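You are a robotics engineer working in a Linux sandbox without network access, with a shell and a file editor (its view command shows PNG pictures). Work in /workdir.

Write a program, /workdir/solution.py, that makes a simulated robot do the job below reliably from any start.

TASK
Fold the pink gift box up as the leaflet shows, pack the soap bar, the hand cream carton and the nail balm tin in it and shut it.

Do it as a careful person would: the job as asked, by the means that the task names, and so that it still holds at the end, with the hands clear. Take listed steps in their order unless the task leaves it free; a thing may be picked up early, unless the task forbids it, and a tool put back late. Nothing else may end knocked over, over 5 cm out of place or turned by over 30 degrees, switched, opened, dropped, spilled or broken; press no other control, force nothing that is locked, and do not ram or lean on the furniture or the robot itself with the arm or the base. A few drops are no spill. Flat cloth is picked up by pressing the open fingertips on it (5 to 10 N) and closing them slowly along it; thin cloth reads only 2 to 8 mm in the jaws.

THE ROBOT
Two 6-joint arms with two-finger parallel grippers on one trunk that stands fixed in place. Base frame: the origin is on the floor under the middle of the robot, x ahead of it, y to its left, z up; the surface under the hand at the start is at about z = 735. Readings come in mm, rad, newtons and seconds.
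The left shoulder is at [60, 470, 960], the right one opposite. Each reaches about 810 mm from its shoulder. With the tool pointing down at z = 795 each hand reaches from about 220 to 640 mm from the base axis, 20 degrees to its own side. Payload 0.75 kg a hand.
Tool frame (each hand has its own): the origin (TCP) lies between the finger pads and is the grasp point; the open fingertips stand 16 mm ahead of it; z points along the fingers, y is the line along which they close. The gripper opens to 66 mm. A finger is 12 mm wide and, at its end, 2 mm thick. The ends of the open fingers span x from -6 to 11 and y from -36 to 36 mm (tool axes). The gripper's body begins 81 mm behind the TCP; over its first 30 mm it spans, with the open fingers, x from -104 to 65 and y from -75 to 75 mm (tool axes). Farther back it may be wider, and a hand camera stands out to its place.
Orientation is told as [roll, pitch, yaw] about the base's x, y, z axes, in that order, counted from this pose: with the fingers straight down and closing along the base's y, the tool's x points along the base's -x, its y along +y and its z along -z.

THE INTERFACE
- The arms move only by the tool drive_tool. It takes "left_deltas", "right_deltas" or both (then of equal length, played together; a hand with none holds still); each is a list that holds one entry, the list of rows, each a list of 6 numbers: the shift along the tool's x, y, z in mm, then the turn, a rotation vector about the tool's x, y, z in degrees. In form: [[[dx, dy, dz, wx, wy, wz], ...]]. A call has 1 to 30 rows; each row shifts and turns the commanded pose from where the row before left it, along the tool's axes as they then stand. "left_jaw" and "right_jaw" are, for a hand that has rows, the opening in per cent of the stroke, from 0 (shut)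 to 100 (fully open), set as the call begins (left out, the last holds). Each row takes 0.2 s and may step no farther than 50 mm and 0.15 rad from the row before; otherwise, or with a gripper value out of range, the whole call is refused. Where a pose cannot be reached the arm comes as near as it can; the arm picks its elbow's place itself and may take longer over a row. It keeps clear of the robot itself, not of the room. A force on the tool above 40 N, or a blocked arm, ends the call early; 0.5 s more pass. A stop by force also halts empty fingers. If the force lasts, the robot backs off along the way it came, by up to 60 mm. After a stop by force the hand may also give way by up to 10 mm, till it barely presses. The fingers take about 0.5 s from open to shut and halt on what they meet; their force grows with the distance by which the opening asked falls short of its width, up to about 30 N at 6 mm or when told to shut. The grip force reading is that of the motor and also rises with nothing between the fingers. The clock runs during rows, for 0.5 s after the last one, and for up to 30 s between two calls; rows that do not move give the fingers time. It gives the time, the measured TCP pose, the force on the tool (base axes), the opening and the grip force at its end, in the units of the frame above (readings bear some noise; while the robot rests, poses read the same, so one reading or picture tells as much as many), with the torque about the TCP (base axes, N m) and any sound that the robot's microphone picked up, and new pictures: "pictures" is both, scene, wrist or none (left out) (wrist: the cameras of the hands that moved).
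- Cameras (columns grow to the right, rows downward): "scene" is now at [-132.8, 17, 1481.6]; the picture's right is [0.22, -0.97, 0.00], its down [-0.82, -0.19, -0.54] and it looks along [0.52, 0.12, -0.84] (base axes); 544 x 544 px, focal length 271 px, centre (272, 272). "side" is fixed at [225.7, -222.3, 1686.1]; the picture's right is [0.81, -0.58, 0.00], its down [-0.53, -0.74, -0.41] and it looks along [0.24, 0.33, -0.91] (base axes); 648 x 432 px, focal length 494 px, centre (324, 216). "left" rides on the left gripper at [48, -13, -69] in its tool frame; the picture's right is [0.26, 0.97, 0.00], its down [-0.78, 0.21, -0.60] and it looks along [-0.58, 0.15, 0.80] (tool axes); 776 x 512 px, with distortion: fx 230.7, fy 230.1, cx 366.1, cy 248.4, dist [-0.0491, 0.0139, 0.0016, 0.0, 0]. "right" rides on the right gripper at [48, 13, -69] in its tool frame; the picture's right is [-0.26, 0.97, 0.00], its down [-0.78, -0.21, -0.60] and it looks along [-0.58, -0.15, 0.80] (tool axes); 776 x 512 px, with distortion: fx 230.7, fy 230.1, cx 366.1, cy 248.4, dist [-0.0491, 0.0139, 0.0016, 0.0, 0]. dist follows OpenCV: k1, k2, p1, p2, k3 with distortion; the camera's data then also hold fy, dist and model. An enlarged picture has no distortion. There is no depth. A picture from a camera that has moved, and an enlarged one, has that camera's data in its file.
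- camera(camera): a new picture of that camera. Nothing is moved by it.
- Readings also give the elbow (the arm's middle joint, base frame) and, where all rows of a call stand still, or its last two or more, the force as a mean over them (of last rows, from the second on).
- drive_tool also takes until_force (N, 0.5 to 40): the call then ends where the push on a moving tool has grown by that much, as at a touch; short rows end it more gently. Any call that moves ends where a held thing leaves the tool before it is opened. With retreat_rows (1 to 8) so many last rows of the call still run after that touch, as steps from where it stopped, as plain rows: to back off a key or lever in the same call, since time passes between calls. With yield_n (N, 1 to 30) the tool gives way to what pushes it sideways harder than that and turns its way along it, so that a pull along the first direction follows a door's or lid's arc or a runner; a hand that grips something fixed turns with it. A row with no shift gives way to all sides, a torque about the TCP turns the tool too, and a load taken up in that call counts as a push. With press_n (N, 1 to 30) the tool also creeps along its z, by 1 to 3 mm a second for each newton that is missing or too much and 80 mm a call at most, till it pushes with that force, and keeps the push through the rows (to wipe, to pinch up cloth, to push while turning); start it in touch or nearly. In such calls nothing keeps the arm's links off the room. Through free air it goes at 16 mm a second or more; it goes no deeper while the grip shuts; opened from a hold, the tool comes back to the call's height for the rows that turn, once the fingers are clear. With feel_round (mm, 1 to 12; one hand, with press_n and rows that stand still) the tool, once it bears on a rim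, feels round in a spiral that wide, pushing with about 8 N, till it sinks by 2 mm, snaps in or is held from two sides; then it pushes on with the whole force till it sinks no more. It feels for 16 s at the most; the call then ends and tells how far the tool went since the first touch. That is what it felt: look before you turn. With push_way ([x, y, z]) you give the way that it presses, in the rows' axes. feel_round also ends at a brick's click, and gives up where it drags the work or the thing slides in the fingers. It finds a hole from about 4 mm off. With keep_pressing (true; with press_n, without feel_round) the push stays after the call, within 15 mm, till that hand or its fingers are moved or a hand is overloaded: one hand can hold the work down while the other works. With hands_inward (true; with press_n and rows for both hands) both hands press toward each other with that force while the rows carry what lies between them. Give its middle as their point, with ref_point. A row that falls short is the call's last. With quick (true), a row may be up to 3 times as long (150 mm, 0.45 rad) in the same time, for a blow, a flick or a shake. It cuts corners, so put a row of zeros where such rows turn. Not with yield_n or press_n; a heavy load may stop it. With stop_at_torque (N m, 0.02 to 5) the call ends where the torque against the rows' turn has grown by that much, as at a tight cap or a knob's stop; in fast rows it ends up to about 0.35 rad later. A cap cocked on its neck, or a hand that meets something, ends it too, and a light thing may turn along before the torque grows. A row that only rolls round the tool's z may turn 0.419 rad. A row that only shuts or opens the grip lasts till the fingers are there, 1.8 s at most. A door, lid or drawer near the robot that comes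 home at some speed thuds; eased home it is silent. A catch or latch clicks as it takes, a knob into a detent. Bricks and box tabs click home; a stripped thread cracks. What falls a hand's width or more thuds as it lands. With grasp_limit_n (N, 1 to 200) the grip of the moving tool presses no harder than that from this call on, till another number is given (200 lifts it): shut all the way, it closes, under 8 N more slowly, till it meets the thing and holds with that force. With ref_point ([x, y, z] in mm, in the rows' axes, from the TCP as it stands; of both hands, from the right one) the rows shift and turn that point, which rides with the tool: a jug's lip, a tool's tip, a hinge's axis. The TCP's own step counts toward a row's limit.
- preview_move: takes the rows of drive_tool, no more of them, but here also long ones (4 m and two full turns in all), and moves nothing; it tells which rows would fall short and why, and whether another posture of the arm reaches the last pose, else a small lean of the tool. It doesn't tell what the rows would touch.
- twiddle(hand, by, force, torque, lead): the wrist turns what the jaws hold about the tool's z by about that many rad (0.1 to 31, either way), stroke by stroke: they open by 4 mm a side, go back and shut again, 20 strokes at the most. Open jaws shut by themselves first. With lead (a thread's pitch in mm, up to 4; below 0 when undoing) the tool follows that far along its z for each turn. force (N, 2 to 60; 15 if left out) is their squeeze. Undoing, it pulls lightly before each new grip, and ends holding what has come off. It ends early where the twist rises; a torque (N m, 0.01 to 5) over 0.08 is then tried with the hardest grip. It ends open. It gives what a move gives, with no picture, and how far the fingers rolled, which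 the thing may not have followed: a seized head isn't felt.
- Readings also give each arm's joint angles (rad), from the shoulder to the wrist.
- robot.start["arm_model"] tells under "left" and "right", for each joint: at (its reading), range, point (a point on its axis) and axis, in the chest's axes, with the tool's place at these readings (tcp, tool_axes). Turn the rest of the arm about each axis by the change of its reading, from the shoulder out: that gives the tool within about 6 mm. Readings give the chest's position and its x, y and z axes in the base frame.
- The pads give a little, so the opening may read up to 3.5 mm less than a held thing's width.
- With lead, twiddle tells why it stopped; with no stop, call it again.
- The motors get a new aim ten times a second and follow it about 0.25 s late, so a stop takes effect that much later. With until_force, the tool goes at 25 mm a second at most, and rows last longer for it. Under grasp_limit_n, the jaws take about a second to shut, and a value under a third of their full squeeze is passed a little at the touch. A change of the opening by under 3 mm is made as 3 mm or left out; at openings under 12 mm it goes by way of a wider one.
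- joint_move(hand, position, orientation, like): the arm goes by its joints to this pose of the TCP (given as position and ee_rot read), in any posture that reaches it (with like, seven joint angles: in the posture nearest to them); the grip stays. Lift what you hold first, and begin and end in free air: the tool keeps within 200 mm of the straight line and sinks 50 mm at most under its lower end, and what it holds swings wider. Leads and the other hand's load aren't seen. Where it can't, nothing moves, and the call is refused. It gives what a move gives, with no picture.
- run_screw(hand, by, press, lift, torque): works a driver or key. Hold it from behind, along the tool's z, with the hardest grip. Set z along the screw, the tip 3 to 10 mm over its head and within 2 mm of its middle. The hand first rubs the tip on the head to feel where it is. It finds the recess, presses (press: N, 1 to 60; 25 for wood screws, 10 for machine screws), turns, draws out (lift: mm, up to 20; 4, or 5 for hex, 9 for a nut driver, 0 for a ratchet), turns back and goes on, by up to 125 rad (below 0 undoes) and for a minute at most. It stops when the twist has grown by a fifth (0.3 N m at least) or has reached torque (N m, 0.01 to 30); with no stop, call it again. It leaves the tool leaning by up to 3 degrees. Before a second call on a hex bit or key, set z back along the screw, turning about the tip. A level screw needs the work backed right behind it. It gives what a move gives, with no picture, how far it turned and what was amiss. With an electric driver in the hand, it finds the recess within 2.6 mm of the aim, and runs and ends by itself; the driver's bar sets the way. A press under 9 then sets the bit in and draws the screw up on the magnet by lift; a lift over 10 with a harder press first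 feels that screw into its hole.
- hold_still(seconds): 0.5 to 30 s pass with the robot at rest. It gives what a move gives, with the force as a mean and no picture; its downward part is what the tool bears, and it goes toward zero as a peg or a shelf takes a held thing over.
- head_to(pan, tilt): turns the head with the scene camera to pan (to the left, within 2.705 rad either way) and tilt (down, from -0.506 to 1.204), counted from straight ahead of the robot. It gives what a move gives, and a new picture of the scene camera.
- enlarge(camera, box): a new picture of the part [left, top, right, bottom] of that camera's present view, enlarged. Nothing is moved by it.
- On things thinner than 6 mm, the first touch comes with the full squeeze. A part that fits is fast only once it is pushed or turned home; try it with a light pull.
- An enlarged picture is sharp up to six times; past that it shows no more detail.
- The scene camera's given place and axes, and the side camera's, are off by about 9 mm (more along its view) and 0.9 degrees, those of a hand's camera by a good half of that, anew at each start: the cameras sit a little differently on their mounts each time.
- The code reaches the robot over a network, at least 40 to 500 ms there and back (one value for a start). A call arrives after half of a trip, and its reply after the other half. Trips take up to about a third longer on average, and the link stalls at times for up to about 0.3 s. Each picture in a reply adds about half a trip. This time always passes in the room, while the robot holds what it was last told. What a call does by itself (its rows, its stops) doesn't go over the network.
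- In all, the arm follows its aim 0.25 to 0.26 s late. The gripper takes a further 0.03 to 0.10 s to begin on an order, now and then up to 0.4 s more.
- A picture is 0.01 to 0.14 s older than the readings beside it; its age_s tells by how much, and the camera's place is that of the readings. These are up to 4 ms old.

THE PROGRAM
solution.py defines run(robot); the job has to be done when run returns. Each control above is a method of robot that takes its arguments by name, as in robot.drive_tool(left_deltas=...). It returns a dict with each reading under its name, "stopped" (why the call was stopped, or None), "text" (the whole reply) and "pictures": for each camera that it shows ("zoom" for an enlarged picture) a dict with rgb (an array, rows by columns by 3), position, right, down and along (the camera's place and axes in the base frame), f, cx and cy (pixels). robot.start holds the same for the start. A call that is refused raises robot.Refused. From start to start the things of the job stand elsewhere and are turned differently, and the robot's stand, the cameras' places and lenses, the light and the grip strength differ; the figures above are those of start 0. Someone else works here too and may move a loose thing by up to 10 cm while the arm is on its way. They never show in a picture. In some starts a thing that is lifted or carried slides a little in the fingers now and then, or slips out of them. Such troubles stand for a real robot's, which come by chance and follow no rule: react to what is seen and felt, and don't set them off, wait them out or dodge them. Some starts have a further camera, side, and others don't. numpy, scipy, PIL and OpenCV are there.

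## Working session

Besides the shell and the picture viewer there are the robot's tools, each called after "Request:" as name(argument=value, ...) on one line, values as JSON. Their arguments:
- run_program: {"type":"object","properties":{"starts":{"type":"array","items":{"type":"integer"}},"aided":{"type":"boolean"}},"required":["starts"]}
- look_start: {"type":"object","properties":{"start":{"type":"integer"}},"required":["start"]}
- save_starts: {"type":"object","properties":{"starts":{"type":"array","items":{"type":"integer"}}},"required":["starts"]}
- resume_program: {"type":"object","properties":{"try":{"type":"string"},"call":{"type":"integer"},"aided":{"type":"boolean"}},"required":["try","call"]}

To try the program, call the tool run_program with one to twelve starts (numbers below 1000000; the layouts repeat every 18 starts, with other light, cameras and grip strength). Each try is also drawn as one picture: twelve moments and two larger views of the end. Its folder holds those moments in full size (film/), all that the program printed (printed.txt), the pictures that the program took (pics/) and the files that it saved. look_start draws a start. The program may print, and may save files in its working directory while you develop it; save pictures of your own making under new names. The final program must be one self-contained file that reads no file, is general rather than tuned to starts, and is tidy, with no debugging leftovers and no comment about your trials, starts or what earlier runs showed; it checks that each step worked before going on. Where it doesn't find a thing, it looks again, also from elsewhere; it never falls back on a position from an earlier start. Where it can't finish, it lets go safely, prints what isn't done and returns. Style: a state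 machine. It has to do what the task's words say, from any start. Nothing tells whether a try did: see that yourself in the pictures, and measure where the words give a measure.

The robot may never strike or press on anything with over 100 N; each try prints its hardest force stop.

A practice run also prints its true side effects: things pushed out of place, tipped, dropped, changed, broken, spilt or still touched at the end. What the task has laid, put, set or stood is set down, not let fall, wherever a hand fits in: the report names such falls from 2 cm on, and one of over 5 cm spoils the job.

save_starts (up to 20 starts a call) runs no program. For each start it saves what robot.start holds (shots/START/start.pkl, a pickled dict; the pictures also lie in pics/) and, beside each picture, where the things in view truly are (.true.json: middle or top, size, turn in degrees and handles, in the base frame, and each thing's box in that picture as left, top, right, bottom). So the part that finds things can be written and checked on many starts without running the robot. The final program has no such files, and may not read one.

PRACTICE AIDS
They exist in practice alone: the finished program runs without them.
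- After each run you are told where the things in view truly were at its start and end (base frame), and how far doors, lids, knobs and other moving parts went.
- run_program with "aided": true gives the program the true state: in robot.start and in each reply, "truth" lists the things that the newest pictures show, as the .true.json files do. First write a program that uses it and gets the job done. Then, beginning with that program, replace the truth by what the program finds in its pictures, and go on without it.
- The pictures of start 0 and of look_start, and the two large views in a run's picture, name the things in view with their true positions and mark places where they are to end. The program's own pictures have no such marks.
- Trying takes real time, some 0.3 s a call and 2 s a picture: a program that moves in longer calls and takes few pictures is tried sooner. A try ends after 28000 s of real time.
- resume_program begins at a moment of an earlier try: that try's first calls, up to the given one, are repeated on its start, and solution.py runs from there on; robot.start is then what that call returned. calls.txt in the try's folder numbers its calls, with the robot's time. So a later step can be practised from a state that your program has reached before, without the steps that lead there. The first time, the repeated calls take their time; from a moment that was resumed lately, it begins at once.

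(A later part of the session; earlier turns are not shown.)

```bash
cd /workdir && cat src/g_scene.py src/k_watch.py dev/devkit.py dev/e1.py dev/fake.py old/devkit.py old/fake.py tmp/env.py
```

```text
# ---------------------------------------------------------------- the table from above

CELL = 4.0
GRID = np.stack(np.meshgrid(np.arange(-100, 1000, CELL), np.arange(-750, 800, CELL), indexing="ij"), -1)


def from_above(view, image, height=0.0):
    """An image laid out on the table's grid, and where the view shows the table unhidden by the robot."""
    points = np.dstack([GRID, np.full(GRID.shape[:2], TABLE + height)])
    uv = (view.project(points) - 0.5).astype(np.float32)
    light = cv2.remap(view.light, uv, None, cv2.INTER_LINEAR)
    share = min(1, (DECK - TABLE) / (view.pose.p[2] - TABLE))
    seen = view.shows(points) & (GRID[..., 0] + share * (view.pose.p[0] - GRID[..., 0]) > DECK_FRONT)
    seen &= cv2.erode(light, np.ones((3, 3))) > 0.45 * np.percentile(light[seen], 75)
    return cv2.remap(image, uv, None, cv2.INTER_LINEAR), seen


def stamp(polygon, yaw, size):
    """A polygon, turned about its origin, as a square patch of grid cells."""
    patch = np.zeros((size, size), np.uint8)
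    corners = (polygon @ turn(UP, yaw)[:2, :2].T / CELL + size // 2)[:, ::-1]
    cv2.fillPoly(patch, [np.round(corners * 16).astype(np.int32)], 1, shift=4)
    return patch


def find_blank(view):
    """The flat blank's rough pose, and how well its shape stands out in pink."""
    pink, seen = from_above(view, view.pink)
    pink = pink - np.median(pink[seen])
    level = max(0.02, np.sort(pink[seen])[-int(30000 / CELL ** 2):][0])
    votes = (np.clip(2 * pink / level - 1, -1, 1) * seen).astype(np.float32)
    best = (-np.inf, None)
    for yaw in range(-180, 180, 2):
        inside = stamp(OUTLINE, yaw, 161)
        shape = 2.0 * inside - cv2.dilate(inside, np.ones((13, 13)))
        score = cv2.filter2D(votes, -1, shape.astype(np.float32), borderType=cv2.BORDER_CONSTANT) / np.abs(shape).sum()
        if score.max() > best[0]:
            best = (score.max(), box_pose(*GRID[np.unravel_index(score.argmax(), score.shape)], yaw))
    return best[1], best[0]


# ---------------------------------------------------------------- looking

# Where a hand looks at the flat blank from: place in the box frame, lean away from the shoulder, lean aside, roll.
VIEWPOINTS = [((0, 90, 190), 15, 0, 0), ((-30, 60, 110), 20, 0, -60), ((10, 90, 120), 10, 25, 60),
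              ((-50, 60, 110), 10, -25, 0), ((0, 130, 100), -5, 0, 0), ((50, 40, 120), 32, 12, 25)]


class Watcher(Planner):
    """Takes pictures and brings the arms and all cameras into one frame."""

    def __init__(self, robot):
        super().__init__(robot)
        self.head = View(robot.start["pictures"]["scene"])
        self.head_error = Pose()

    def turn_head(self, pan, tilt):
        self.head = View(self.note(self.robot.head_to(pan=pan, tilt=tilt))["pictures"]["scene"])

    def zoom(self, point, reach):
        """An enlarged picture of the scene camera that shows `reach` mm round a point."""
        pose = self.head_error @ self.head.pose
        half = min(reach * self.head.focal[0] / np.linalg.norm(point - pose.p), min(self.head.size) / 2)
        u, v = np.clip(self.head.project(point, pose), half, np.array(self.head.size) - half)
        reply = self.robot.enlarge(camera="scene", box=[int(u - half), int(v - half), int(u + half), int(v + half)])
        view = View(reply["pictures"]["zoom"])
        view.pose = self.head_error @ view.pose
        return view

    def glance(self, arm):
        return View(self.robot.camera(camera=arm.side)["pictures"][arm.side], arm.camera_pose())

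    def sight_blank(self, view, box, radii):
        """A camera's pose in the frame of the flat blank with its weight, or None."""
        pose, weight, count = fit_flat(view, box, radii)
        return (box.inv() @ pose, weight) if count > 60 else None

    def visit(self, arm, spot, away, aside, roll):
        """Takes a hand to a viewpoint, or as near to it as it reaches well."""
        point = self.carton.pose(vec(arm.sign, 1, 1) * spot)
        bearing = bearing_of(point - arm.pivots[1])
        plans = []
        for back in range(-60, 300, 30):
            R = turn(UP, bearing) @ turn((1, 0, 0), aside) @ turn((0, 1, 0), -away - back / 10) \
                @ turn(UP, arm.sign * roll) @ TOOL_DOWN
            plans.append(Plan(arm, [tool_pose(point - back * pointing(bearing), R)], FULL_GAP, (back / 80) ** 2))
        plan = self.choose(plans, [Stage(self.carton)], "a viewpoint", self.bulk(self.other(arm)))
        self.travel(arm, plan.path[0], FULL_GAP)

    def fit_arms(self, sightings, guess):
        """Fits both arms' errors and the blank's place to the cameras' poses over the blank."""
        arms = list(self.arms.values())

        def unpack(x):
            box = guess.nudged(vec(20 * x[0], 20 * x[1], 0, 0, 0, 0.025 * x[2]))
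            return box, dict(zip(arms, x[3:].reshape(2, -1) * ERROR_SPREAD))

        def misfit(x):
            box, errors = unpack(x)
            return np.concatenate([weight @ arm.camera_pose(q, errors[arm]).twist_to(box @ pose)
                                   for arm, q, pose, weight in sightings] + [x])
        start = np.concatenate([guess.twist_to(self.carton.pose)[[0, 1, 5]] / (20, 20, 0.025)]
                               + [arm.errors / ERROR_SPREAD for arm in arms])
        fit = least_squares(misfit, start, loss="soft_l1", f_scale=2.0, max_nfev=10)
        box, errors = unpack(fit.x)
        self.carton = Carton(box)
        for arm in arms:
            arm.errors = errors[arm]
        return np.sqrt((fit.fun[:6 * len(sightings)].reshape(-1, 6) ** 2).mean(1))

    def calibrate(self):
        """Measures the arms and the scene camera against the flat blank; tells whether all of it agrees."""
        guess, sightings = self.carton.pose, []
        for arm in self.arms.values():
            for number, viewpoint in enumerate(VIEWPOINTS):
                self.visit(arm, *viewpoint)
                view = self.glance(arm)
                sighting = self.sight_blank(view, self.carton.pose if number else find_blank(view)[0], (30, 20, 12, 6, 3, 3))
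                if sighting:
                    sightings.append((arm, arm.q, *sighting))
                    misses = self.fit_arms(sightings, guess)
                    self.say("cal", arm.side, view.pose.twist_to(self.carton.pose @ sighting[0])[:3], misses)
            self.park(arm)
            if sum(sighting[0] is arm for sighting in sightings) < 4:
                return False
        self.head_error = Pose()
        view = self.zoom(self.carton.pose((0, 70, 0)), 250)
        sighting = self.sight_blank(view, find_blank(view)[0], (16, 10, 6, 3, 3))
        if sighting:
            self.head_error = self.carton.pose @ sighting[0] @ view.pose.inv()
        return bool(sighting) and misses.max() < 4


import pickle
np.set_printoptions(suppress=True,linewidth=200,precision=1)
OUT=open('out.txt','w')
def say(*a): print(*a,file=OUT); OUT.flush()
Motion.say=lambda s,*a:say(*a)
NAMES={'pink gift box '+k:v for k,v in {'left side':'left','right side':'right','front wall':'front','wall top':'rim','inner wall':'inner','back wall':'back','lid':'lid','lid flap':'flap','left lid wing':'left wing','right lid wing':'right wing','left front ear':'left front ear','right front ear':'right front ear','left back ear':'left back ear','right back ear':'right back ear'}.items()}
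def xyy(p): return np.r_[p.p[:2],bearing_of(p.R[:,0])]
def brief(ang): return ' '.join(f"{''.join(w[0] for w in k.split()) if ' ' in k else k[:3]}={ang[k]:.0f}" for k in PANELS if abs(ang.get(k,0))>1.5)
class Count:
    def __init__(s,r,n=0): s._r=r; s.n=n; s.start=r.start; s.Refused=r.Refused; s.last=r.start
    def __getattr__(s,k):
        f=getattr(s._r,k)
        def g(**kw):
            s.n+=1; r=s.last=f(**kw)
            if r.get('heard'): say('SOUND',s.n,r['heard'])
            if r.get('stopped') or 'out of reach' in r.get('text',''): say('HALT',s.n,r['stopped'],[l for l in r['text'].split('\n') if 'reach' in l])
            return r
        return g
def _plain(o,memo,skip=('robot','reply','rgb','smooth','light','pink')):
    if isinstance(o,dict): return {'__d':[(_plain(k,memo,skip),_plain(v,memo,skip)) for k,v in o.items()]}
    if isinstance(o,(list,tuple)): return type(o)(_plain(v,memo,skip) for v in o)
    if type(o).__name__ in globals() and hasattr(o,'__dict__') and not isinstance(o,np.ndarray):
        if id(o) in memo: return {'__r':id(o)}
        memo[id(o)]=1
        return {'__c':type(o).__name__,'id':id(o),'v':_plain({k:v for k,v in o.__dict__.items() if k not in skip},memo,skip)}
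    return o
def _build(o,memo):
    if isinstance(o,dict):
        if '__d' in o: return {_build(k,memo):_build(v,memo) for k,v in o['__d']}
        if '__r' in o: return memo[o['__r']]
        x=memo[o['id']]=object.__new__(globals()[o['__c']]); x.__dict__.update(_build(o['v'],memo)); return x
    if isinstance(o,(list,tuple)): return type(o)(_build(v,memo) for v in o)
    return o
def dump(m,name):
    open(f'ck_{name}_{m.robot.n}.pkl','wb').write(pickle.dumps(_plain({k:v for k,v in m.__dict__.items() if k not in('robot','reply')},{})))
def resume(cls,robot):
    import base64
    m=cls.__new__(cls); m.__dict__.update(_build(pickle.loads(base64.b64decode(CK)),{})); m.robot=Count(robot,CKN); m.reply=robot.start; return m
def keep(name,view,extra=None):
    d={k:getattr(view,k) for k in('focal','centre','dist')}; d.update(p=view.pose.p,R=view.pose.R,png=cv2.imencode('.png',view.rgb)[1],extra=extra)
    open(name+'.pkl','wb').write(pickle.dumps(d))
def run(robot):
    m=Watcher(Count(robot))
    for arm in m.arms.values():
        arm.mount,q=find_mount(robot.start['pictures'][arm.side],arm.sign); say('mount',q)
    for arm in m.arms.values(): m.park(arm)
    m.turn_head(0.05,0.92); keep('head',m.head)
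    box,q=find_blank(m.head); m.carton=Carton(box); say(xyy(box),q)
    say(m.calibrate(),xyy(m.carton.pose),m.head_error(m.head.pose.p)-m.head.pose.p,np.degrees(rotvec(m.head_error.R)))
    for arm in m.arms.values(): say(arm.errors/ERROR_SPREAD)
    keep('wide',m.zoom(vec(520,60,TABLE),620),m.robot.last.get('truth'))
    TR=m.robot.last.get('truth')
    keep('blank',m.zoom(m.carton.pose((0,70,0)),250),m.robot.last.get('truth'))
    say(list(m.robot.last))
    T={t['name']:t for t in robot.start['truth']+TR}
    keep('tray',m.zoom(np.mean([T[n]['centre'] for n in('soap bar','hand cream carton','nail balm tin') if n in T],0),190),m.robot.last.get('truth'))
    dump(m,'cal')
# dry run of solution.py against a kinematic stand-in
import sys,pickle,numpy as np,os
sys.path.insert(0,'/workdir/tmp'); from truth import start
os.makedirs('/tmp/fake',exist_ok=True); src=open('/workdir/solution.py').read(); os.chdir('/tmp/fake')
G={'__name__':'sol'}; exec(compile(src,'/workdir/solution.py','exec'),G)
class Fake:
    class Refused(Exception): pass
    def __init__(s,i): s.start=start(i)
    def __getattr__(s,k): return lambda **kw:{**s.start,'pictures':{**s.start['pictures'],'zoom':s.start['pictures']['scene']}}
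def play(self,paths,pushes=None,jaws=None,rest=1,free=False,**o):
    for a,p in paths.items():
        if len(p): a.q=np.array(p[-1]); a.q_goal=a.q.copy()
    for a,g in (jaws or {}).items(): a.gap=g
    return True
G['Motion'].play=play
G['Watcher'].sight_blank=lambda s,v,b,r:(s.carton.pose.inv()@v.pose,np.eye(6))
try: G['run'](Fake(int(sys.argv[1])))
finally: print(open('out.txt').read())


import pickle
np.set_printoptions(suppress=True,linewidth=200,precision=1)
NAMES={'pink gift box left side':'left','pink gift box right side':'right','pink gift box front wall':'front','pink gift box wall top':'rim','pink gift box inner wall':'inner','pink gift box back wall':'back','pink gift box lid':'lid','pink gift box lid flap':'flap','pink gift box left lid wing':'left wing','pink gift box right lid wing':'right wing','pink gift box left front ear':'left front ear','pink gift box right front ear':'right front ear','pink gift box left back ear':'left back ear','pink gift box right back ear':'right back ear'}
def true_box(reply):
    T={t['name']:t for t in reply.get('truth',[])}
    ang={NAMES[n]:t['now'] for n,t in T.items() if n in NAMES}
    b=T.get('pink gift box')
    return b,ang
def tool_R(box,yaw,lean_to=0,lean=0):
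    "yaw 0: tool x toward box -y; fingers point toward box azimuth lean_to by lean"
    R=turn(vec(sind(lean_to),-cosd(lean_to),0),lean)@turn(UP,yaw+90)@TOOL_DOWN
    return box.R@R
def lens(p):
    v=View(p); v.rgb=v.smooth=v.light=v.pink=None; return v
class Count:
    def __init__(s,r,n=0): s._r=r; s.n=n; s.start=r.start; s.Refused=r.Refused
    def __getattr__(s,k):
        f=getattr(s._r,k)
        def g(**kw): s.n+=1; return f(**kw)
        return g
def _plain(o,memo):
    if isinstance(o,dict): return {'__d':[(_plain(k,memo),_plain(v,memo)) for k,v in o.items()]}
    if isinstance(o,(list,tuple)): return type(o)(_plain(v,memo) for v in o)
    if type(o).__name__ in globals() and hasattr(o,'__dict__') and not isinstance(o,np.ndarray):
        if id(o) in memo: return {'__r':id(o)}
        memo[id(o)]=1
        return {'__c':type(o).__name__,'id':id(o),'v':_plain({k:v for k,v in o.__dict__.items() if k not in('robot','reply','out','rgb','smooth','light','pink')},memo)}
    return o
def _build(o,memo):
    if isinstance(o,dict):
        if '__d' in o: return {_build(k,memo):_build(v,memo) for k,v in o['__d']}
        if '__r' in o: return memo[o['__r']]
        x=memo[o['id']]=object.__new__(globals()[o['__c']]); x.__dict__.update(_build(o['v'],memo)); return x
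    if isinstance(o,(list,tuple)): return type(o)(_build(v,memo) for v in o)
    return o
def resume(robot):
    import base64
    m=object.__new__(Dev); m.__dict__.update(_build(pickle.loads(base64.b64decode(CK)),{})); m.robot=Count(robot,CKN); m.reply=robot.start; m.out=open('out.txt','w'); m.fixtures=[PLATFORM]; m.carton=getattr(m,'carton',None) or Carton(m.box); return m
class Dev(Planner):
    def __init__(s,robot):
        super().__init__(Count(robot)); s.cams={k:lens(robot.start['pictures'][k]) for k in('scene','side')}; s.L=s.arms['left']; s.R=s.arms['right']; s.out=open('out.txt','w')
    def say(s,*a): print(*a,file=s.out); s.out.flush()
    def park_q(s,arm): return s.posture(arm,Pose((330,arm.sign*400,980),TOOL_DOWN))
    def calib(s):
        for arm in s.arms.values():
            arm.mount,q=find_mount(s.robot.start['pictures'][arm.side],arm.sign)
        b,_=true_box(s.robot.start); P=np.array(POSES); k=np.argmin(np.abs(P[:,:2]-b['centre'][:2]).sum(1))
        s.box=box=box_pose(P[k,0],P[k,1],np.degrees(P[k,2])); s.carton=Carton(box)
        s.swing({a:s.park_q(a) for a in s.arms.values()})
        for arm in s.arms.values():
            d=np.degrees(np.arctan2(*(box.p-arm.pivots[1])[1::-1]))-np.degrees(P[k,2])
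            for (x,y,z),yaw,lt,ln in (((0,110,190),0,d,15 if arm.sign>0 else 35),((-arm.sign*30,70,110),-50*arm.sign,d,20),((arm.sign*10,90,120),50*arm.sign,d+60,25),((-arm.sign*50,60,110),0,d-60,25),((0,130,100),0,d,10),((60,40,130),20,d+30,30)):
                q=s.posture(arm,tool_pose(box((x,y,z)),tool_R(box,yaw,lt,ln)))
                if q is None or q[4]<0.25: s.say('skip',arm.side,x,y,z,q); continue
                s.swing({arm:q})
                v=View(s.robot.camera(camera=arm.side)['pictures'][arm.side],arm.camera_pose())
                pose,W,n=fit_flat(v,box,(30,20,12,6,3,3))
                arm.sightings.append((arm.q,pose,W)); e=arm.calibrate()
                s.say(arm.side,n,v.pose.twist_to(pose)[:3],e,(arm.q-q)*1000)
            s.swing({arm:s.park_q(arm)})
            s.say((arm.errors/ERROR_SPREAD),arm.droop)
    def dump(s,name):
        d={k:v for k,v in s.__dict__.items() if k not in('robot','reply','out')}
        open(f'ck_{name}_{s.robot.n}.pkl','wb').write(pickle.dumps(_plain(d,{})))
    def shot(s,tag='',cam='side',w=200,at=(0,30,20)):
        c=s.cams[cam]; u=c.project(s.box(at)); k=c.focal[0]/np.linalg.norm(s.box(at)-c.pose.p); h=w*k*c.size[1]/c.size[0]; w=w*k
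        u=np.clip(u,[w+1,h+1],np.array(c.size)-[w+1,h+1])
        r=s.robot.enlarge(camera=cam,box=[int(u[0]-w),int(u[1]-h),int(u[0]+w),int(u[1]+h)])
        b,ang=true_box(r)
        s.say(tag,'|',b and (b['centre'],b['yaw'],b['tilt']),{k:v for k,v in ang.items() if abs(v)>0.5})
        return r
    def tip(s,arm,at=TIP): return s.box.inv()(arm.true_pose()(at))
POSES=[[322.6542, 89.7177, -0.9133], [359.2501, 98.5343, -1.1374], [311.5915, 27.4133, -1.3888], [337.2598, 19.2706, -0.8961], [326.2471, 66.864, -0.9494], [343.6553, 33.2092, -1.2382], [333.7727, 70.3689, -0.9584], [329.5497, 217.1344, -0.5335], [326.5962, 226.9468, -0.966], [354.2162, 64.5819, -1.0117], [359.8326, -26.5564, -0.8777], [337.3098, 142.2777, -0.4513], [261.3836, 169.7177, -0.8503], [274.2034, 148.5849, -1.4049], [279.7234, -8.7714, -1.8111], [359.7877, 235.8676, -0.9612], [316.0995, 255.331, -1.1564], [334.6753, 166.4034, -0.8915]]
def brief(ang): return ' '.join(f"{''.join(w[0] for w in k.split()) if ' ' in k else k[:3]}={ang[k]:.0f}" for k in PANELS if abs(ang.get(k,0))>1.5)
def wshot(m,arm,tag=''):
    r=m.robot.camera(camera=arm.side); b,ang=true_box(r)
    m.say(tag,'|',b and (b['centre'],b['yaw'],b['tilt']),brief(ang))
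    return ang

def truth_carton(reply,old):
    T={t['name']:t for t in reply.get('truth',[])}
    b,ang=true_box(reply)
    c=Carton(old.pose,{**old.angles,**ang}); obs=[]
    if b: c.angles['floor']=c.angles['back'] if b['tilt']>10 and abs(b['tilt']-c.angles['back'])<3 else 0
    for n,t in T.items():
        if n in NAMES:
            k=NAMES[n]; o=np.array(PANELS[k][3]); mid=(o.min(0)+o.max(0))/2
            if k in('front','back','lid','left','right') or 'ear' in k:
                obs.append((c.pose.inv()(c.frame(k)(vec(*mid,0))),vec(*t['centre'])))
    if len(obs)<2: return c
    A,B=np.array(obs).swapaxes(0,1)
    y0=np.degrees(np.arctan2(old.pose.R[1,0],old.pose.R[0,0]))
    f=least_squares(lambda x:(box_pose(*x)(A)-B)[:,:2].ravel(),[old.pose.p[0],old.pose.p[1],y0])
    c.pose=box_pose(*f.x); return c
def look(m,tag='',cam='scene',w=230,at=(0,30,40)):
    m.box=m.carton.pose
    c=m.cams[cam]; u=c.project(m.box(at)); k=c.focal[0]/np.linalg.norm(m.box(at)-c.pose.p); h=w*k*c.size[1]/c.size[0]; w=w*k
    u=np.clip(u,[w+1,h+1],np.array(c.size)-[w+1,h+1])
    r=m.robot.enlarge(camera=cam,box=[int(u[0]-w),int(u[1]-h),int(u[0]+w),int(u[1]+h)])
    new=truth_carton(r,m.carton); d=m.carton.pose.inv()@new.pose; b,_=true_box(r)
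    m.say(tag,'| moved',d.p[:2],np.degrees(rotvec(d.R))[2].round(1),'tilt',b and b['tilt'],brief(new.angles))
    m.carton=new; m.box=new.pose
    return r
def why(m,plans,stages,n=3):
    ranked=m.rank(plans); m.say('why: ranked',len(ranked),'of',len(plans))
    rows=[]
    for p in ranked[:60]:
        T=[]
        for pose,gap,bulk,st in zip(p.poses,p.gaps,p.bulk,stages):
            pts=pose(hand_points(gap)); fa=bulk[-7:]
            T.append([pts[-len(BODY_POINTS):,2].min()-TABLE-6,min(f.distance(pts) for f in m.fixtures)-6,min(f.distance(fa) for f in m.fixtures)-FOREARM+5,hand_distance(pose,gap,st.shunned)*2-2,hand_distance(pose,gap,st.everything,False)-4,cdist(fa,st.everything[::6]).min()-FOREARM])
        rows.append((np.min(T),p,np.array(T)))
    for r,p,T in sorted(rows,key=lambda x:-x[0])[:n]:
        report(m,p,'  '); m.say('    table,fix,forefix,finger,body,fore',T.min(0),T.argmin(0))
def flog(m,arm,t,keys=('front','rim','inner')):
    r=m.robot.camera(camera=arm.side); b,ang=true_box(r)
    m.say(t,m.tip(arm),m.carton.pose.R.T@arm.force,arm.gap,m.reply[arm.side+'_gripper_force'],'|',b and b['tilt'],[ang.get(k) for k in keys]); return ang
# dry run of solution.py against a kinematic stand-in
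import sys,pickle,numpy as np,os
sys.path.insert(0,'/workdir/tmp'); from truth import start
os.makedirs('/tmp/fake',exist_ok=True); src=open('/workdir/solution.py').read(); os.chdir('/tmp/fake')
G={'__name__':'sol'}; exec(compile(src,'/workdir/solution.py','exec'),G)
class Fake:
    class Refused(Exception): pass
    def __init__(s,i): s.start=start(i)
    def __getattr__(s,k): return lambda **kw:{}
def play(self,paths,pushes=None,jaws=None,rest=1,free=False,**o):
    for a,p in paths.items():
        if len(p): a.q=np.array(p[-1]); a.q_goal=a.q.copy()
    for a,g in (jaws or {}).items(): a.gap=g
    self.reply={'left_gripper_force':0,'right_gripper_force':0,'text':''}
    return True
G['Motion'].play=play; G['wshot']=lambda *a,**k:{}
def look(m,tag='',**k):
    A=m.carton.angles; m.box=m.carton.pose
    if tag=='started': A['left' if A['left']<1 else 'right']=15
    elif tag=='stroke': k=sys._getframe(2).f_locals; A[k['name']]=0.615*k['top']-4 if k['done'] else 28
    elif tag=='wall': A['left' if A['left']<50 else 'right']=86
    elif tag in A: A[tag]=88
    elif tag in G.get('FAKE',{}): A.update(G['FAKE'][tag])
G['look']=look
try: G['run'](Fake(int(sys.argv[1])))
finally: print(open('out.txt').read())
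import sys,glob; sys.path.insert(0,'/workdir/tmp')
from truth import *
from viz import load,rect
for f in sorted(glob.glob('/workdir/src/[a-z]_*.py')): exec(compile(open(f).read(),f,'exec'))
np.set_printoptions(suppress=True,linewidth=200,precision=1)
POSES=np.load('/workdir/tmp/poses.npy')
def tpose(i): p=POSES[i%18]; return box_pose(p[0],p[1],np.degrees(p[2]))
def xyy(p): return np.r_[p.p[:2],np.degrees(np.arctan2(p.R[1,0],p.R[0,0]))]
def tile(ims,cols,path='/workdir/tmp/a.png'):
    ims=list(ims); ims+=[ims[0]*0]*(-len(ims)%cols)
    cv2.imwrite(path,np.vstack([np.hstack(ims[i:i+cols]) for i in range(0,len(ims),cols)]))
```

```bash
cd /workdir && sed -n 1,290p dev/prim.py
```

```text
def axes_of(z,y):
    z=unit(z); y=unit(y-z*(y@z)); return np.c_[cross(y,z),y,z]
def report(m,p,tag): m.say(tag,p.arm.side,{k:round(float(v),1) for k,v in p.__dict__.items() if k not in('arm','poses','path','effort','bulk') and np.isscalar(v)},'q',p.path[0],p.path[-1])
def grip(m,arm): return m.reply[arm.side+'_gripper_force']
def pointing(azimuth,lean): return vec(cosd(azimuth)*sind(lean),sind(azimuth)*sind(lean),-cosd(lean))
SKIN=Solid(finger_corners(1,0,60)).edge_points(1.5)
def skin(finger,gap): return (SKIN+(0,gap/2,0))*(1,finger,1)
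def overlap(points,carton,name):
    "how far points stand through a panel from its outer side"
    local=carton.frame(name).inv()(points)
    edges=PANEL_EDGES[name]
    inside=(local[:,:2]@edges[:,:2].T+edges[:,2]<0).all(1)
    return local[inside,2].max(initial=-FAR)+CARD/2
PANEL_EDGES={n:ConvexHull(p[3]).equations for n,p in PANELS.items()}
def press_on(carton,name,spot,R,finger,gap):
    "the tool pose at which one finger, its tip over `spot`, just touches the panel's outer face"
    names=(name,) if isinstance(name,str) else name
    frame=carton.frame(names[0])
    pose=tool_pose(frame(vec(*spot,0)),R,TIP+(0,finger*(gap/2+.4),0))
    points=pose(skin(finger,gap))
    if gap<1: points=np.vstack([points,pose(skin(-finger,gap))])
    return pose.shifted(-frame.R[:,2]*max(overlap(points,carton,n) for n in names if n==names[0] or carton.angles['inner']<3))
def start_wall(m,name,level=-1.6,N=11,F=7,top=30):
    s=-1 if name=='left' else 1
    def pose(y,pitch,flip,roll,gap,a=5.5,z=CARD):
        R=turn((0,-s,0),roll)@turn((1,0,0),pitch)@axes_of(-UP,vec(flip*s,0,0))
        down=R.T@-UP
        at=vec(3.5+4.85*np.sign(down[0])*(abs(pitch)>3),-flip*(gap/2-0.4),16)
        return m.carton.pose@tool_pose((s*(86-a),y,z),R,at)
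    ROLL=30
    plans=[Plan(arm,[pose(y,pitch,flip,-2,66,9,25),pose(y,pitch,flip,-2,66,9),pose(y,pitch,flip,ROLL/2,56),pose(y,pitch,flip,ROLL,54)],(66,66,56,54),(pitch/20)**2+(y/40)**2,y=y,pitch=pitch,flip=flip)
        for arm in m.arms.values() for y in(-30,0,30) for pitch in range(-36,37,12) for flip in(1,-1)]
    touch=('floor',name,name+' front ear',name+' back ear')
    stages=[Stage(m.carton.bent({name:a}),touch) for a in(0,0,18,33)]
    p=m.choose(plans,stages,name); report(m,p,name); arm=p.arm
    P=lambda *a,**k:pose(p.y,p.pitch,p.flip,*a,**k)
    def tips():
        T=m.carton.pose.inv()@arm.true_pose(); c=[T(finger_corners(f,arm.gap)[:4]) for f in(-p.flip,p.flip)]
        return [k[k[:,2].argmin()] for k in c]
    def log(t): m.say(t,*tips(),m.carton.pose.R.T@arm.force,arm.gap,grip(m,arm))
    let_go(m); m.park(m.other(arm))
    G=66; A=10
    m.travel(arm,p.path[0],G)
    m.move(arm,P(level,G,A,9),free=True); m.settle(arm,P(level,G,A,8),1.0,3); log('hover')
    m.move(arm,P(level,G,A,3.5),speed=1.5,rest=0)
    m.move(arm,push=np.linspace(arm.push,(0,0,-N),4),rest=1); log('down')
    a0=86-s*tips()[0][0]
    for attempt in range(3):
        a=86-s*tips()[0][0]
        m.move(arm,P(level,a0+51,a,3.5),speed=1,jaw=a0+51,rest=2); log('near')
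        m.move(arm,jaw=a0+45,grasp_limit_n=F,rest=3); log('closed')
        a=86-s*tips()[0][0]; g=arm.gap
        m.move(arm,P(8,g,a,3.5),speed=3,rest=0)
        m.move(arm,P(top,g,a,3.5),speed=5); log(top)
        held=arm.gap>a0+46; wshot(m,arm,'up')
        m.move(arm,P(top,66,a,3.5),jaw=66,rest=1,speed=2,grasp_limit_n=200)
        if held: break
        m.move(arm,P(level,66,a,3.5),speed=8); log('again')
    m.move(arm,arm.true_pose().shifted(UP*2),push=(0,0,0),rest=0)
    m.move(arm,arm.true_pose().shifted(UP*30))
    look(m,'started')
TIPS=np.vstack([finger_corners(1,0)[:4],finger_corners(-1,0)[:4]])
def pin_plans(m,arm,spots):
    plans=[]; both=np.vstack([skin(1,0),skin(-1,0)])-TIP
    for lean in(0,15,27,38,48,60):
        for az in range(0,360,30) if lean else(0,):
          for yaw in range(0,360,45):
            R=axes_of(pointing(az,lean),vec(cosd(yaw),sind(yaw),0))
            at=TIPS[(TIPS@R.T)[:,2].argmin()]
            for x,y,c,*wall in spots:
                if wall:
                    inward=vec(0,1,0) if wall[0]=='front' else vec(-np.sign(x),0,0)
                    if R[:,2]@inward<0.5: continue
                    pts=both@R.T; pts=pts[np.abs(pts@inward+12)<(3.3 if wall[0]=='front' else 1.2)]
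                    g=m.carton.pose@tool_pose((x,y,53),R,TIP+R.T@pts[pts[:,2].argmin()])
                elif lean>50: continue
                else: g=m.carton.pose@tool_pose((x,y,CARD),R,at)
                plans.append(Plan(arm,[g.shifted(UP*25),g.shifted(UP*(5 if wall else 0))],0,(lean/(70 if wall else 40))**2+c,x=x,y=y,lean=lean,az=az,yaw=yaw,goal=g))
    return plans
def pin(m,p,force=8):
    arm=p.arm; report(m,p,'pin')
    m.travel(arm,p.path[0],0)
    g=p.goal
    m.move(arm,g.shifted(UP*8),free=True); m.move(arm,g.shifted(UP*.5),speed=2)
    m.move(arm,push=np.linspace(arm.push,(0,0,-force),3),rest=1); m.say('pinned',arm.force)
    m.holder=arm; m.hold_at=(p.x,p.y)
def let_go(m):
    arm=getattr(m,'holder',None)
    if arm:
        m.move(arm,arm.true_pose().shifted(UP*3),push=(0,0,0),rest=0); m.move(arm,arm.true_pose().shifted(UP*25)); m.holder=None
def team(m,build,spots,flat,what):
    "build(arms) -> plans, stages"
    import time; t0=time.process_time()
    plans,stages=build(list(m.arms.values()))
    holder=getattr(m,'holder',None)
    works=[p for arm in m.arms.values() for p in m.best([p for p in plans if p.arm is arm],stages,count=16)]
    if not works: why(m,plans,stages); raise Trouble('no hand for '+what)
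    moving=Stage(m.carton,flat); moving.shunned=np.vstack([moving.shunned]+[s.everything[i%2::2] for i,s in enumerate(stages)]); 
    moving.everything=moving.shunned=moving.shunned[moving.shunned[:,2]>TABLE+CARD+1]
    t1=time.process_time()
    cost,p,h=m.pair(works,m.rank([p for arm in m.arms.values() for p in pin_plans(m,arm,spots)]),[moving,moving])
    m.say('planning',round(t1-t0,1),round(time.process_time()-t1,1),'cost',cost)
    if holder and any(np.hypot(x-m.hold_at[0],y-m.hold_at[1])<1 for x,y,*c in spots) and m.clearance(holder.true_pose().shifted(UP*6),holder.gap,m.bulk(holder)[-7:],moving)>0:
        keep=m.best([q for q in build([m.other(holder)])[0]],stages,m.bulk(holder))
        if keep and keep[0].cost<cost+2: report(m,keep[0],what+' (kept)'); return keep[0]
    if h is None: raise Trouble('no hold for '+what)
    worker=p.arm
    let_go(m); m.park(worker); pin(m,h)
    look(m,'held')
    plans,stages=build([worker])
    p=m.choose(plans,stages,what,m.bulk(h.arm)); report(m,p,what); m.say('apart',apart(p.bulk[None],m.bulk(h.arm))); return p
import copy
FLOOR_SPOTS=[(x,y,0) for x in(-60,-20,20,60) for y in(-35,0,35)]
def push_wall(m,name,top=144,hold=10):
    s=-1 if name=='left' else 1; gap=30
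    def build(arms):
        c=m.carton; a0=c.angles[name]; plans=[]
        angles=[a0,a0,a0,30,50,72,95,120,top]
        states=[c.bent({name:a}) for a in angles]
        for lean in(12,22,32,42):
          for skew in(-60,-40,-20,0,20,40,60):
            for twist in(-25,0,25):
              for flip in(1,-1):
                R=c.pose.R@axes_of(pointing(90+90*s+skew,lean),flip*s*vec(cosd(twist),sind(twist),0))
                inward=-s*c.pose.R[:,0]
                corners=finger_corners(flip,gap,20); tip,rise=corners[:4]@R.T,(corners[4:]-corners[:4])@R.T/20
                k=((tip+10*rise)@(inward+UP)).argmax()
                ramp=np.degrees(np.arctan2(-rise[k]@inward,rise[k,2]))
                if ramp<5: continue
                depth=(min(20,52.5*sind(a0)-3.5)-(tip[k,2]-tip[:,2].min()))/rise[k,2]
                at=R.T@(tip[k]+depth*rise[k])
                def edge(c,bias): return tool_pose(c.frame(name)(vec(s*(138.5-bias),0,-CARD/2)),R,at)
                out=edge(c,0).shifted(-(9+depth*np.tan(np.radians(ramp)))*inward)
                poses=[out.shifted(UP*25),out]+[edge(st,3) for st in states[2:5]]+[press_on(st,name,(s*127,0),R,flip,gap) for st in states[5:]]
                for y in(-35,0,35):
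                    ps=[p.shifted(c.pose.R[:,1]*y) for p in poses]
                    plans+=[Plan(arm,ps,gap,(max(0,30-ramp)/15)**2+(skew/60)**2+(twist/30)**2+(y/50)**2,y=y,lean=lean,skew=skew,twist=twist,flip=flip,ramp=ramp) for arm in arms]
        return plans,[Stage(st,(name,name+' front ear',name+' back ear')) for st in states]
    p=team(m,build,FLOOR_SPOTS,('floor',),name); arm=p.arm
    m.travel(arm,p.path[0],gap)
    m.move(arm,p.poses[1].shifted(UP*6),free=True); m.move(arm,p.poses[1],speed=3); m.move(arm,p.poses[2],speed=3)
    m.move(arm,*p.poses[3:5],speed=4); m.move(arm,*p.poses[5:],speed=6)
    m.robot.hold_still(seconds=hold); m.say(m.carton.pose.R.T@arm.force); wshot(m,arm,'top')
    m.move(arm,*p.poses[-2:-5:-1],speed=10)
    m.move(arm,p.poses[-4].shifted(UP*45))
    look(m,'wall')
FLAT_SPOTS=[(x,y,0) for x in(-50,0,50) for y in(-145,-90,0,90,150)]
def clamp(carton,name,spot,inward,pitch,flip):
    "tool pose with the fingertips on both faces of a panel at `spot`, pointing along `inward` turned by pitch"
    F=carton.frame(name); n=F.R[:,2]
    return tool_pose(F(vec(*spot,0)),turn(n,pitch)@axes_of(F.R@vec(*inward,0),flip*n))
def swivel_ear(m,name,top=148,hold=10):
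    wall=PANELS[name][0]; s=-1 if wall=='left' else 1; e=-1 if 'front' in name else 1
    def build(arms):
        c=m.carton; plans=[]; a0=c.angles[name]
        angles=[a0,a0,30,60,90,120,top,90]
        states=[c.bent({name:a}) for a in angles]
        for pitch in(-30,-20,-10,0,10,20,30):
            for flip in(1,-1):
                poses=[clamp(st,name,(s*121,e*94),(-s,0),pitch,flip) for st in states]
                for i in(0,-1): poses[i]=poses[i].shifted(-poses[i].R[:,2]*35)
                plans+=[Plan(arm,poses,[24,24,2,2,2,2,2,16],(pitch/30)**2,pitch=pitch,flip=flip) for arm in arms]
        return plans,[Stage(st,(name,)) for st in states]
    p=team(m,build,FLAT_SPOTS,('floor','front','rim','inner','back','lid','left wing','right wing','flap'),name); arm=p.arm
    c=m.carton
    P=lambda a:clamp(c.bent({name:a}),name,(s*121,e*94),(-s,0),p.pitch,p.flip)
    m.travel(arm,p.path[0],24)
    m.move(arm,p.poses[1],speed=10,free=True)
    m.move(arm,jaw=0,rest=2); m.say('clamped',arm.gap,grip(m,arm))
    m.move(arm,*[P(a) for a in np.linspace(c.angles[name],top,16)[1:]],speed=22); m.say(c.pose.R.T@arm.force,arm.gap)
    m.robot.hold_still(seconds=hold); wshot(m,arm,'top')
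    m.move(arm,*[P(a) for a in np.linspace(top,88,6)[1:]],speed=26,rest=0)
    m.move(arm,jaw=16)
    m.move(arm,p.poses[-1],speed=12)
    look(m,name)
def tip_up(m,name,angle=60,hold=8,goal=None,end=0):
    "clamps a side wall and pitches the box about the front or back crease"
    e=-1 if name=='front' else 1
    c=m.carton; there=Carton(goal or c.pose,{**c.angles,'floor':0})
    def pitched(a):
        return Carton(pivot(there.pose((0,e*59.5,CARD/2)),there.pose.R[:,0],-e*a)@there.pose,{**c.angles,name:max(a,c.angles[name])})
    states=[c,c,there,pitched(angle/2),pitched(angle),pitched(end)]
    plans=[]; 
    for wall,s in(('left',-1),('right',1)):
        own=[]
        for pitch in range(-50,51,10):
            for flip in(1,-1):
              for y in(-15,0,15):
                poses=[clamp(st,wall,(s*120,y),(-s,0),pitch,flip) for st in states]
                for i in(0,-1): poses[i]=poses[i].shifted(-poses[i].R[:,2]*35)
                own+=[Plan(arm,poses,[24,24,2,2,2,16],(pitch/50)**2+(y/30)**2,pitch=pitch,flip=flip,s=s,y=y,wall=wall) for arm in m.arms.values()]
        plans+=m.best(own,[Stage(st,(wall,)) for st in states])
    p=min(plans,key=lambda p:p.cost); arm=p.arm; wall=p.__dict__.pop('wall'); report(m,p,'tip up')
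    P=lambda st:clamp(st,wall,(p.s*120,p.y),(-p.s,0),p.pitch,p.flip)
    let_go(m); m.park(m.other(arm)); m.travel(arm,p.path[0],24)
    m.move(arm,p.poses[1],speed=10,free=True)
    m.move(arm,jaw=0,rest=2); m.say('clamped',arm.gap,grip(m,arm))
    if c.angles['floor']: m.move(arm,*[P(c.bent({'floor':a})) for a in np.linspace(c.angles['floor'],0,6)[1:]],speed=14)
    if goal: m.move(arm,P(there).shifted(UP*2),speed=10); m.carton=there; look(m,'dragged')
    if angle:
        m.move(arm,*[P(pitched(a)) for a in np.linspace(0,angle,8)[1:]],speed=14); m.say(c.pose.R.T@arm.force,arm.gap)
        m.robot.hold_still(seconds=hold); wshot(m,arm,'top')
        m.move(arm,*[P(pitched(a)) for a in np.linspace(angle,end,8)[1:]],speed=14)
    m.move(arm,jaw=16)
    m.move(arm,p.poses[-1],speed=12)
    look(m,'tipped')
BACK_SPOTS=[(x,y,(y>100)*3) for x in(-65,-30,30,65) for y in(30,85,150)]
BACK_FLAT=('floor','back','lid','left wing','right wing','flap')
def curled(c,front,curl): return c.bent({'front':front,'rim':min(90,curl),'inner':max(0,curl-90)})
def raise_front(m):
    GAP=44; SLOT=10; SLOTS=[10,10,10,7,7,30,30]
    def build(arms):
        c=m.carton; a0=c.angles['front']; plans=[]
        lift=[c.bent({'front':a}) for a in (a0,a0,a0,a0+12,a0+24,68,76)]
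        bend=[curled(c,*k) for k in((78,0),(70,14),(58,35),(46,58),(35,82),(40,45),(40,45))]
        for x in(-20,0,20):
          for lean in(0,12):
            for pitch in(-30,-15,0,15,30):
              for flip in(1,-1):
                poses=[]
                def axes(tilt): return c.pose.R@turn((1,0,0),tilt)@turn((0,1,0),pitch)@axes_of(-UP,vec(0,flip,0))
                for st in lift:
                    k=(st.angles['front']-a0)/(76-a0)
                    depth=14+10*k
                    poses.append(tool_pose(st.frame('inner')(vec(x+60*np.tan(np.radians(pitch)),-167.1+2*(1-k),0)),axes(lean*(1-k)),TIP+vec(0,-flip*(GAP/2-.4+.095*depth),-depth)))
                poses[1]=poses[1].shifted(c.pose.R@vec(0,-10-14*np.tan(np.radians(lean+5)),0)); poses[0]=poses[1].shifted(UP*30)
                for st,slot in zip(bend,SLOTS):
                    d=8-5*st.angles['rim']/90
                    A,B=st.frame('front')(vec(x,-111.5+d,CARD/2)),st.frame('inner')(vec(x,-167.1,-CARD/2))
                    v=c.pose.R.T@(B-A)
                    tilt=np.degrees(np.arctan2(-v[1],v[2])-np.arcsin((slot-.8)/np.linalg.norm(v))-.095/cosd(pitch))
                    poses.append(tool_pose(A,axes(tilt),TIP+vec(0,flip*(slot/2-.4),0)))
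                poses[-2]=clamp(bend[-2],'inner',(x,-140),(0,1),pitch,flip)
                poses[-1]=poses[-2].shifted(-poses[-2].R[:,2]*55)
                plans+=[Plan(arm,poses,[GAP]*7+SLOTS,((12-lean)/20)**2+(pitch/30)**2,x=x,lean=lean,pitch=pitch,flip=flip) for arm in arms]
        return plans,[Stage(st,('inner','rim','front')) for st in lift+bend]
    p=team(m,build,BACK_SPOTS,BACK_FLAT,'front'); arm=p.arm
    def log(t): m.say(t,m.tip(arm),m.carton.pose.R.T@arm.force,arm.gap,grip(m,arm)); wshot(m,arm)
    m.travel(arm,p.path[0],GAP)
    m.move(arm,p.poses[1],speed=8,free=True); m.move(arm,p.poses[2],speed=4)
    m.move(arm,*p.poses[3:7],speed=6); log('up')
    m.move(arm,p.poses[6].shifted(-p.flip*p.poses[6].R[:,1]*(GAP-SLOT-8)/2),speed=12,jaw=SLOT+8,rest=0)
    m.move(arm,p.poses[7],speed=8); m.move(arm,jaw=SLOT); log('deep')
    for i in range(8,12): m.move(arm,p.poses[i],speed=12,jaw=p.gaps[i]); log(i)
    m.robot.hold_still(seconds=8); log('bent')
    m.move(arm,p.poses[12],speed=14,jaw=30); m.move(arm,p.poses[13],speed=12)
    look(m,'raised')
def roll_front(m,trace=False):
    def build(arms):
        c=m.carton; a0=c.angles['front']; b0=c.angles['rim']+c.angles['inner']; plans=[]
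        # front, curl, radius, gap
        KEYS=[(a0-10,b0,39,0),(a0-10,b0,39,0),(a0+4,b0+6,39,0),(76,b0+18,39,16),(84,72,40,36),(86,92,40,60),(88,115,40,60),(90,135,41,46),(90,152,42,32),(90,166,42,20),(90,180,42,8)]
        states=[curled(c,*k[:2]) for k in KEYS]
        for x in(-40,-15,15,40):
            for pitch in(-30,-15,0,15,30):
              for flip in(1,-1):
                R=c.pose.R@turn((0,1,0),pitch)@axes_of(-UP,vec(0,flip,0))
                poses=[press_on(st,'inner',(x,-116.2-k[2]),R,flip,k[3]) for k,st in zip(KEYS,states)]
                poses[0]=poses[0].shifted(UP*30)
                plans+=[Plan(arm,poses,[k[3] for k in KEYS],(pitch/30)**2,x=x,pitch=pitch,flip=flip) for arm in arms]
        return plans,[Stage(st,('front','rim','inner','left front ear','right front ear')) for st in [c,c]+states[2:]]
    p=team(m,build,BACK_SPOTS,BACK_FLAT,'roll'); arm=p.arm
    def log(t): m.say(t,m.tip(arm,TIP+(0,p.flip*arm.gap/2,0)),m.carton.pose.R.T@arm.force,arm.gap,grip(m,arm),m.reply['text'][-100:] if 'click' in m.reply['text'] else ''); wshot(m,arm)
    m.travel(arm,p.path[0],0)
    m.move(arm,p.poses[1],speed=8,free=True)
    for i in range(2,len(p.poses)): m.move(arm,p.poses[i],speed=7,jaw=p.gaps[i],rest=0); trace and log(i)
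    m.move(arm,jaw=0,rest=3); log('pinch')
    return p,log
def lock_tabs(m,arm):
    L=m.other(arm)
    m.move(arm,jaw=0,rest=3,grasp_limit_n=4)
    let_go(m)
    r=m.robot.camera(camera=arm.side); m.carton=truth_carton(r,m.carton).bent({'front':89.7,'rim':74,'inner':106}); m.box=m.carton.pose
    c=m.carton; plans=[]
    for lean in(0,15,27,38):
        for az in (150,180,210):
          for yaw in (0,180):
            R=axes_of(pointing(az+180,lean),vec(cosd(yaw),sind(yaw),0))
            for x in(-70,-50):
                g=c.pose@tool_pose((x,-56,55),R)
                plans.append(Plan(L,[g.shifted(UP*25),g],0,(lean/40)**2,x=x,lean=lean,az=az,yaw=yaw))
    st=Stage(c,('front','rim','inner','left front ear'))
    p=m.choose(plans,[st,st],'top',m.bulk(arm)); report(m,p,'top')
    m.travel(L,p.path[0],0)
    m.move(L,p.poses[1].shifted(UP*5),free=True); m.settle(L,p.poses[1].shifted(UP*3),0.8)
    m.move(L,p.poses[1],speed=2)
    m.move(L,push=np.linspace(L.push,(0,0,-12),3),rest=1)
    m.move(L,p.poses[0],push=(0,0,0))
    m.move(arm,jaw=30,rest=3,grasp_limit_n=200)
```

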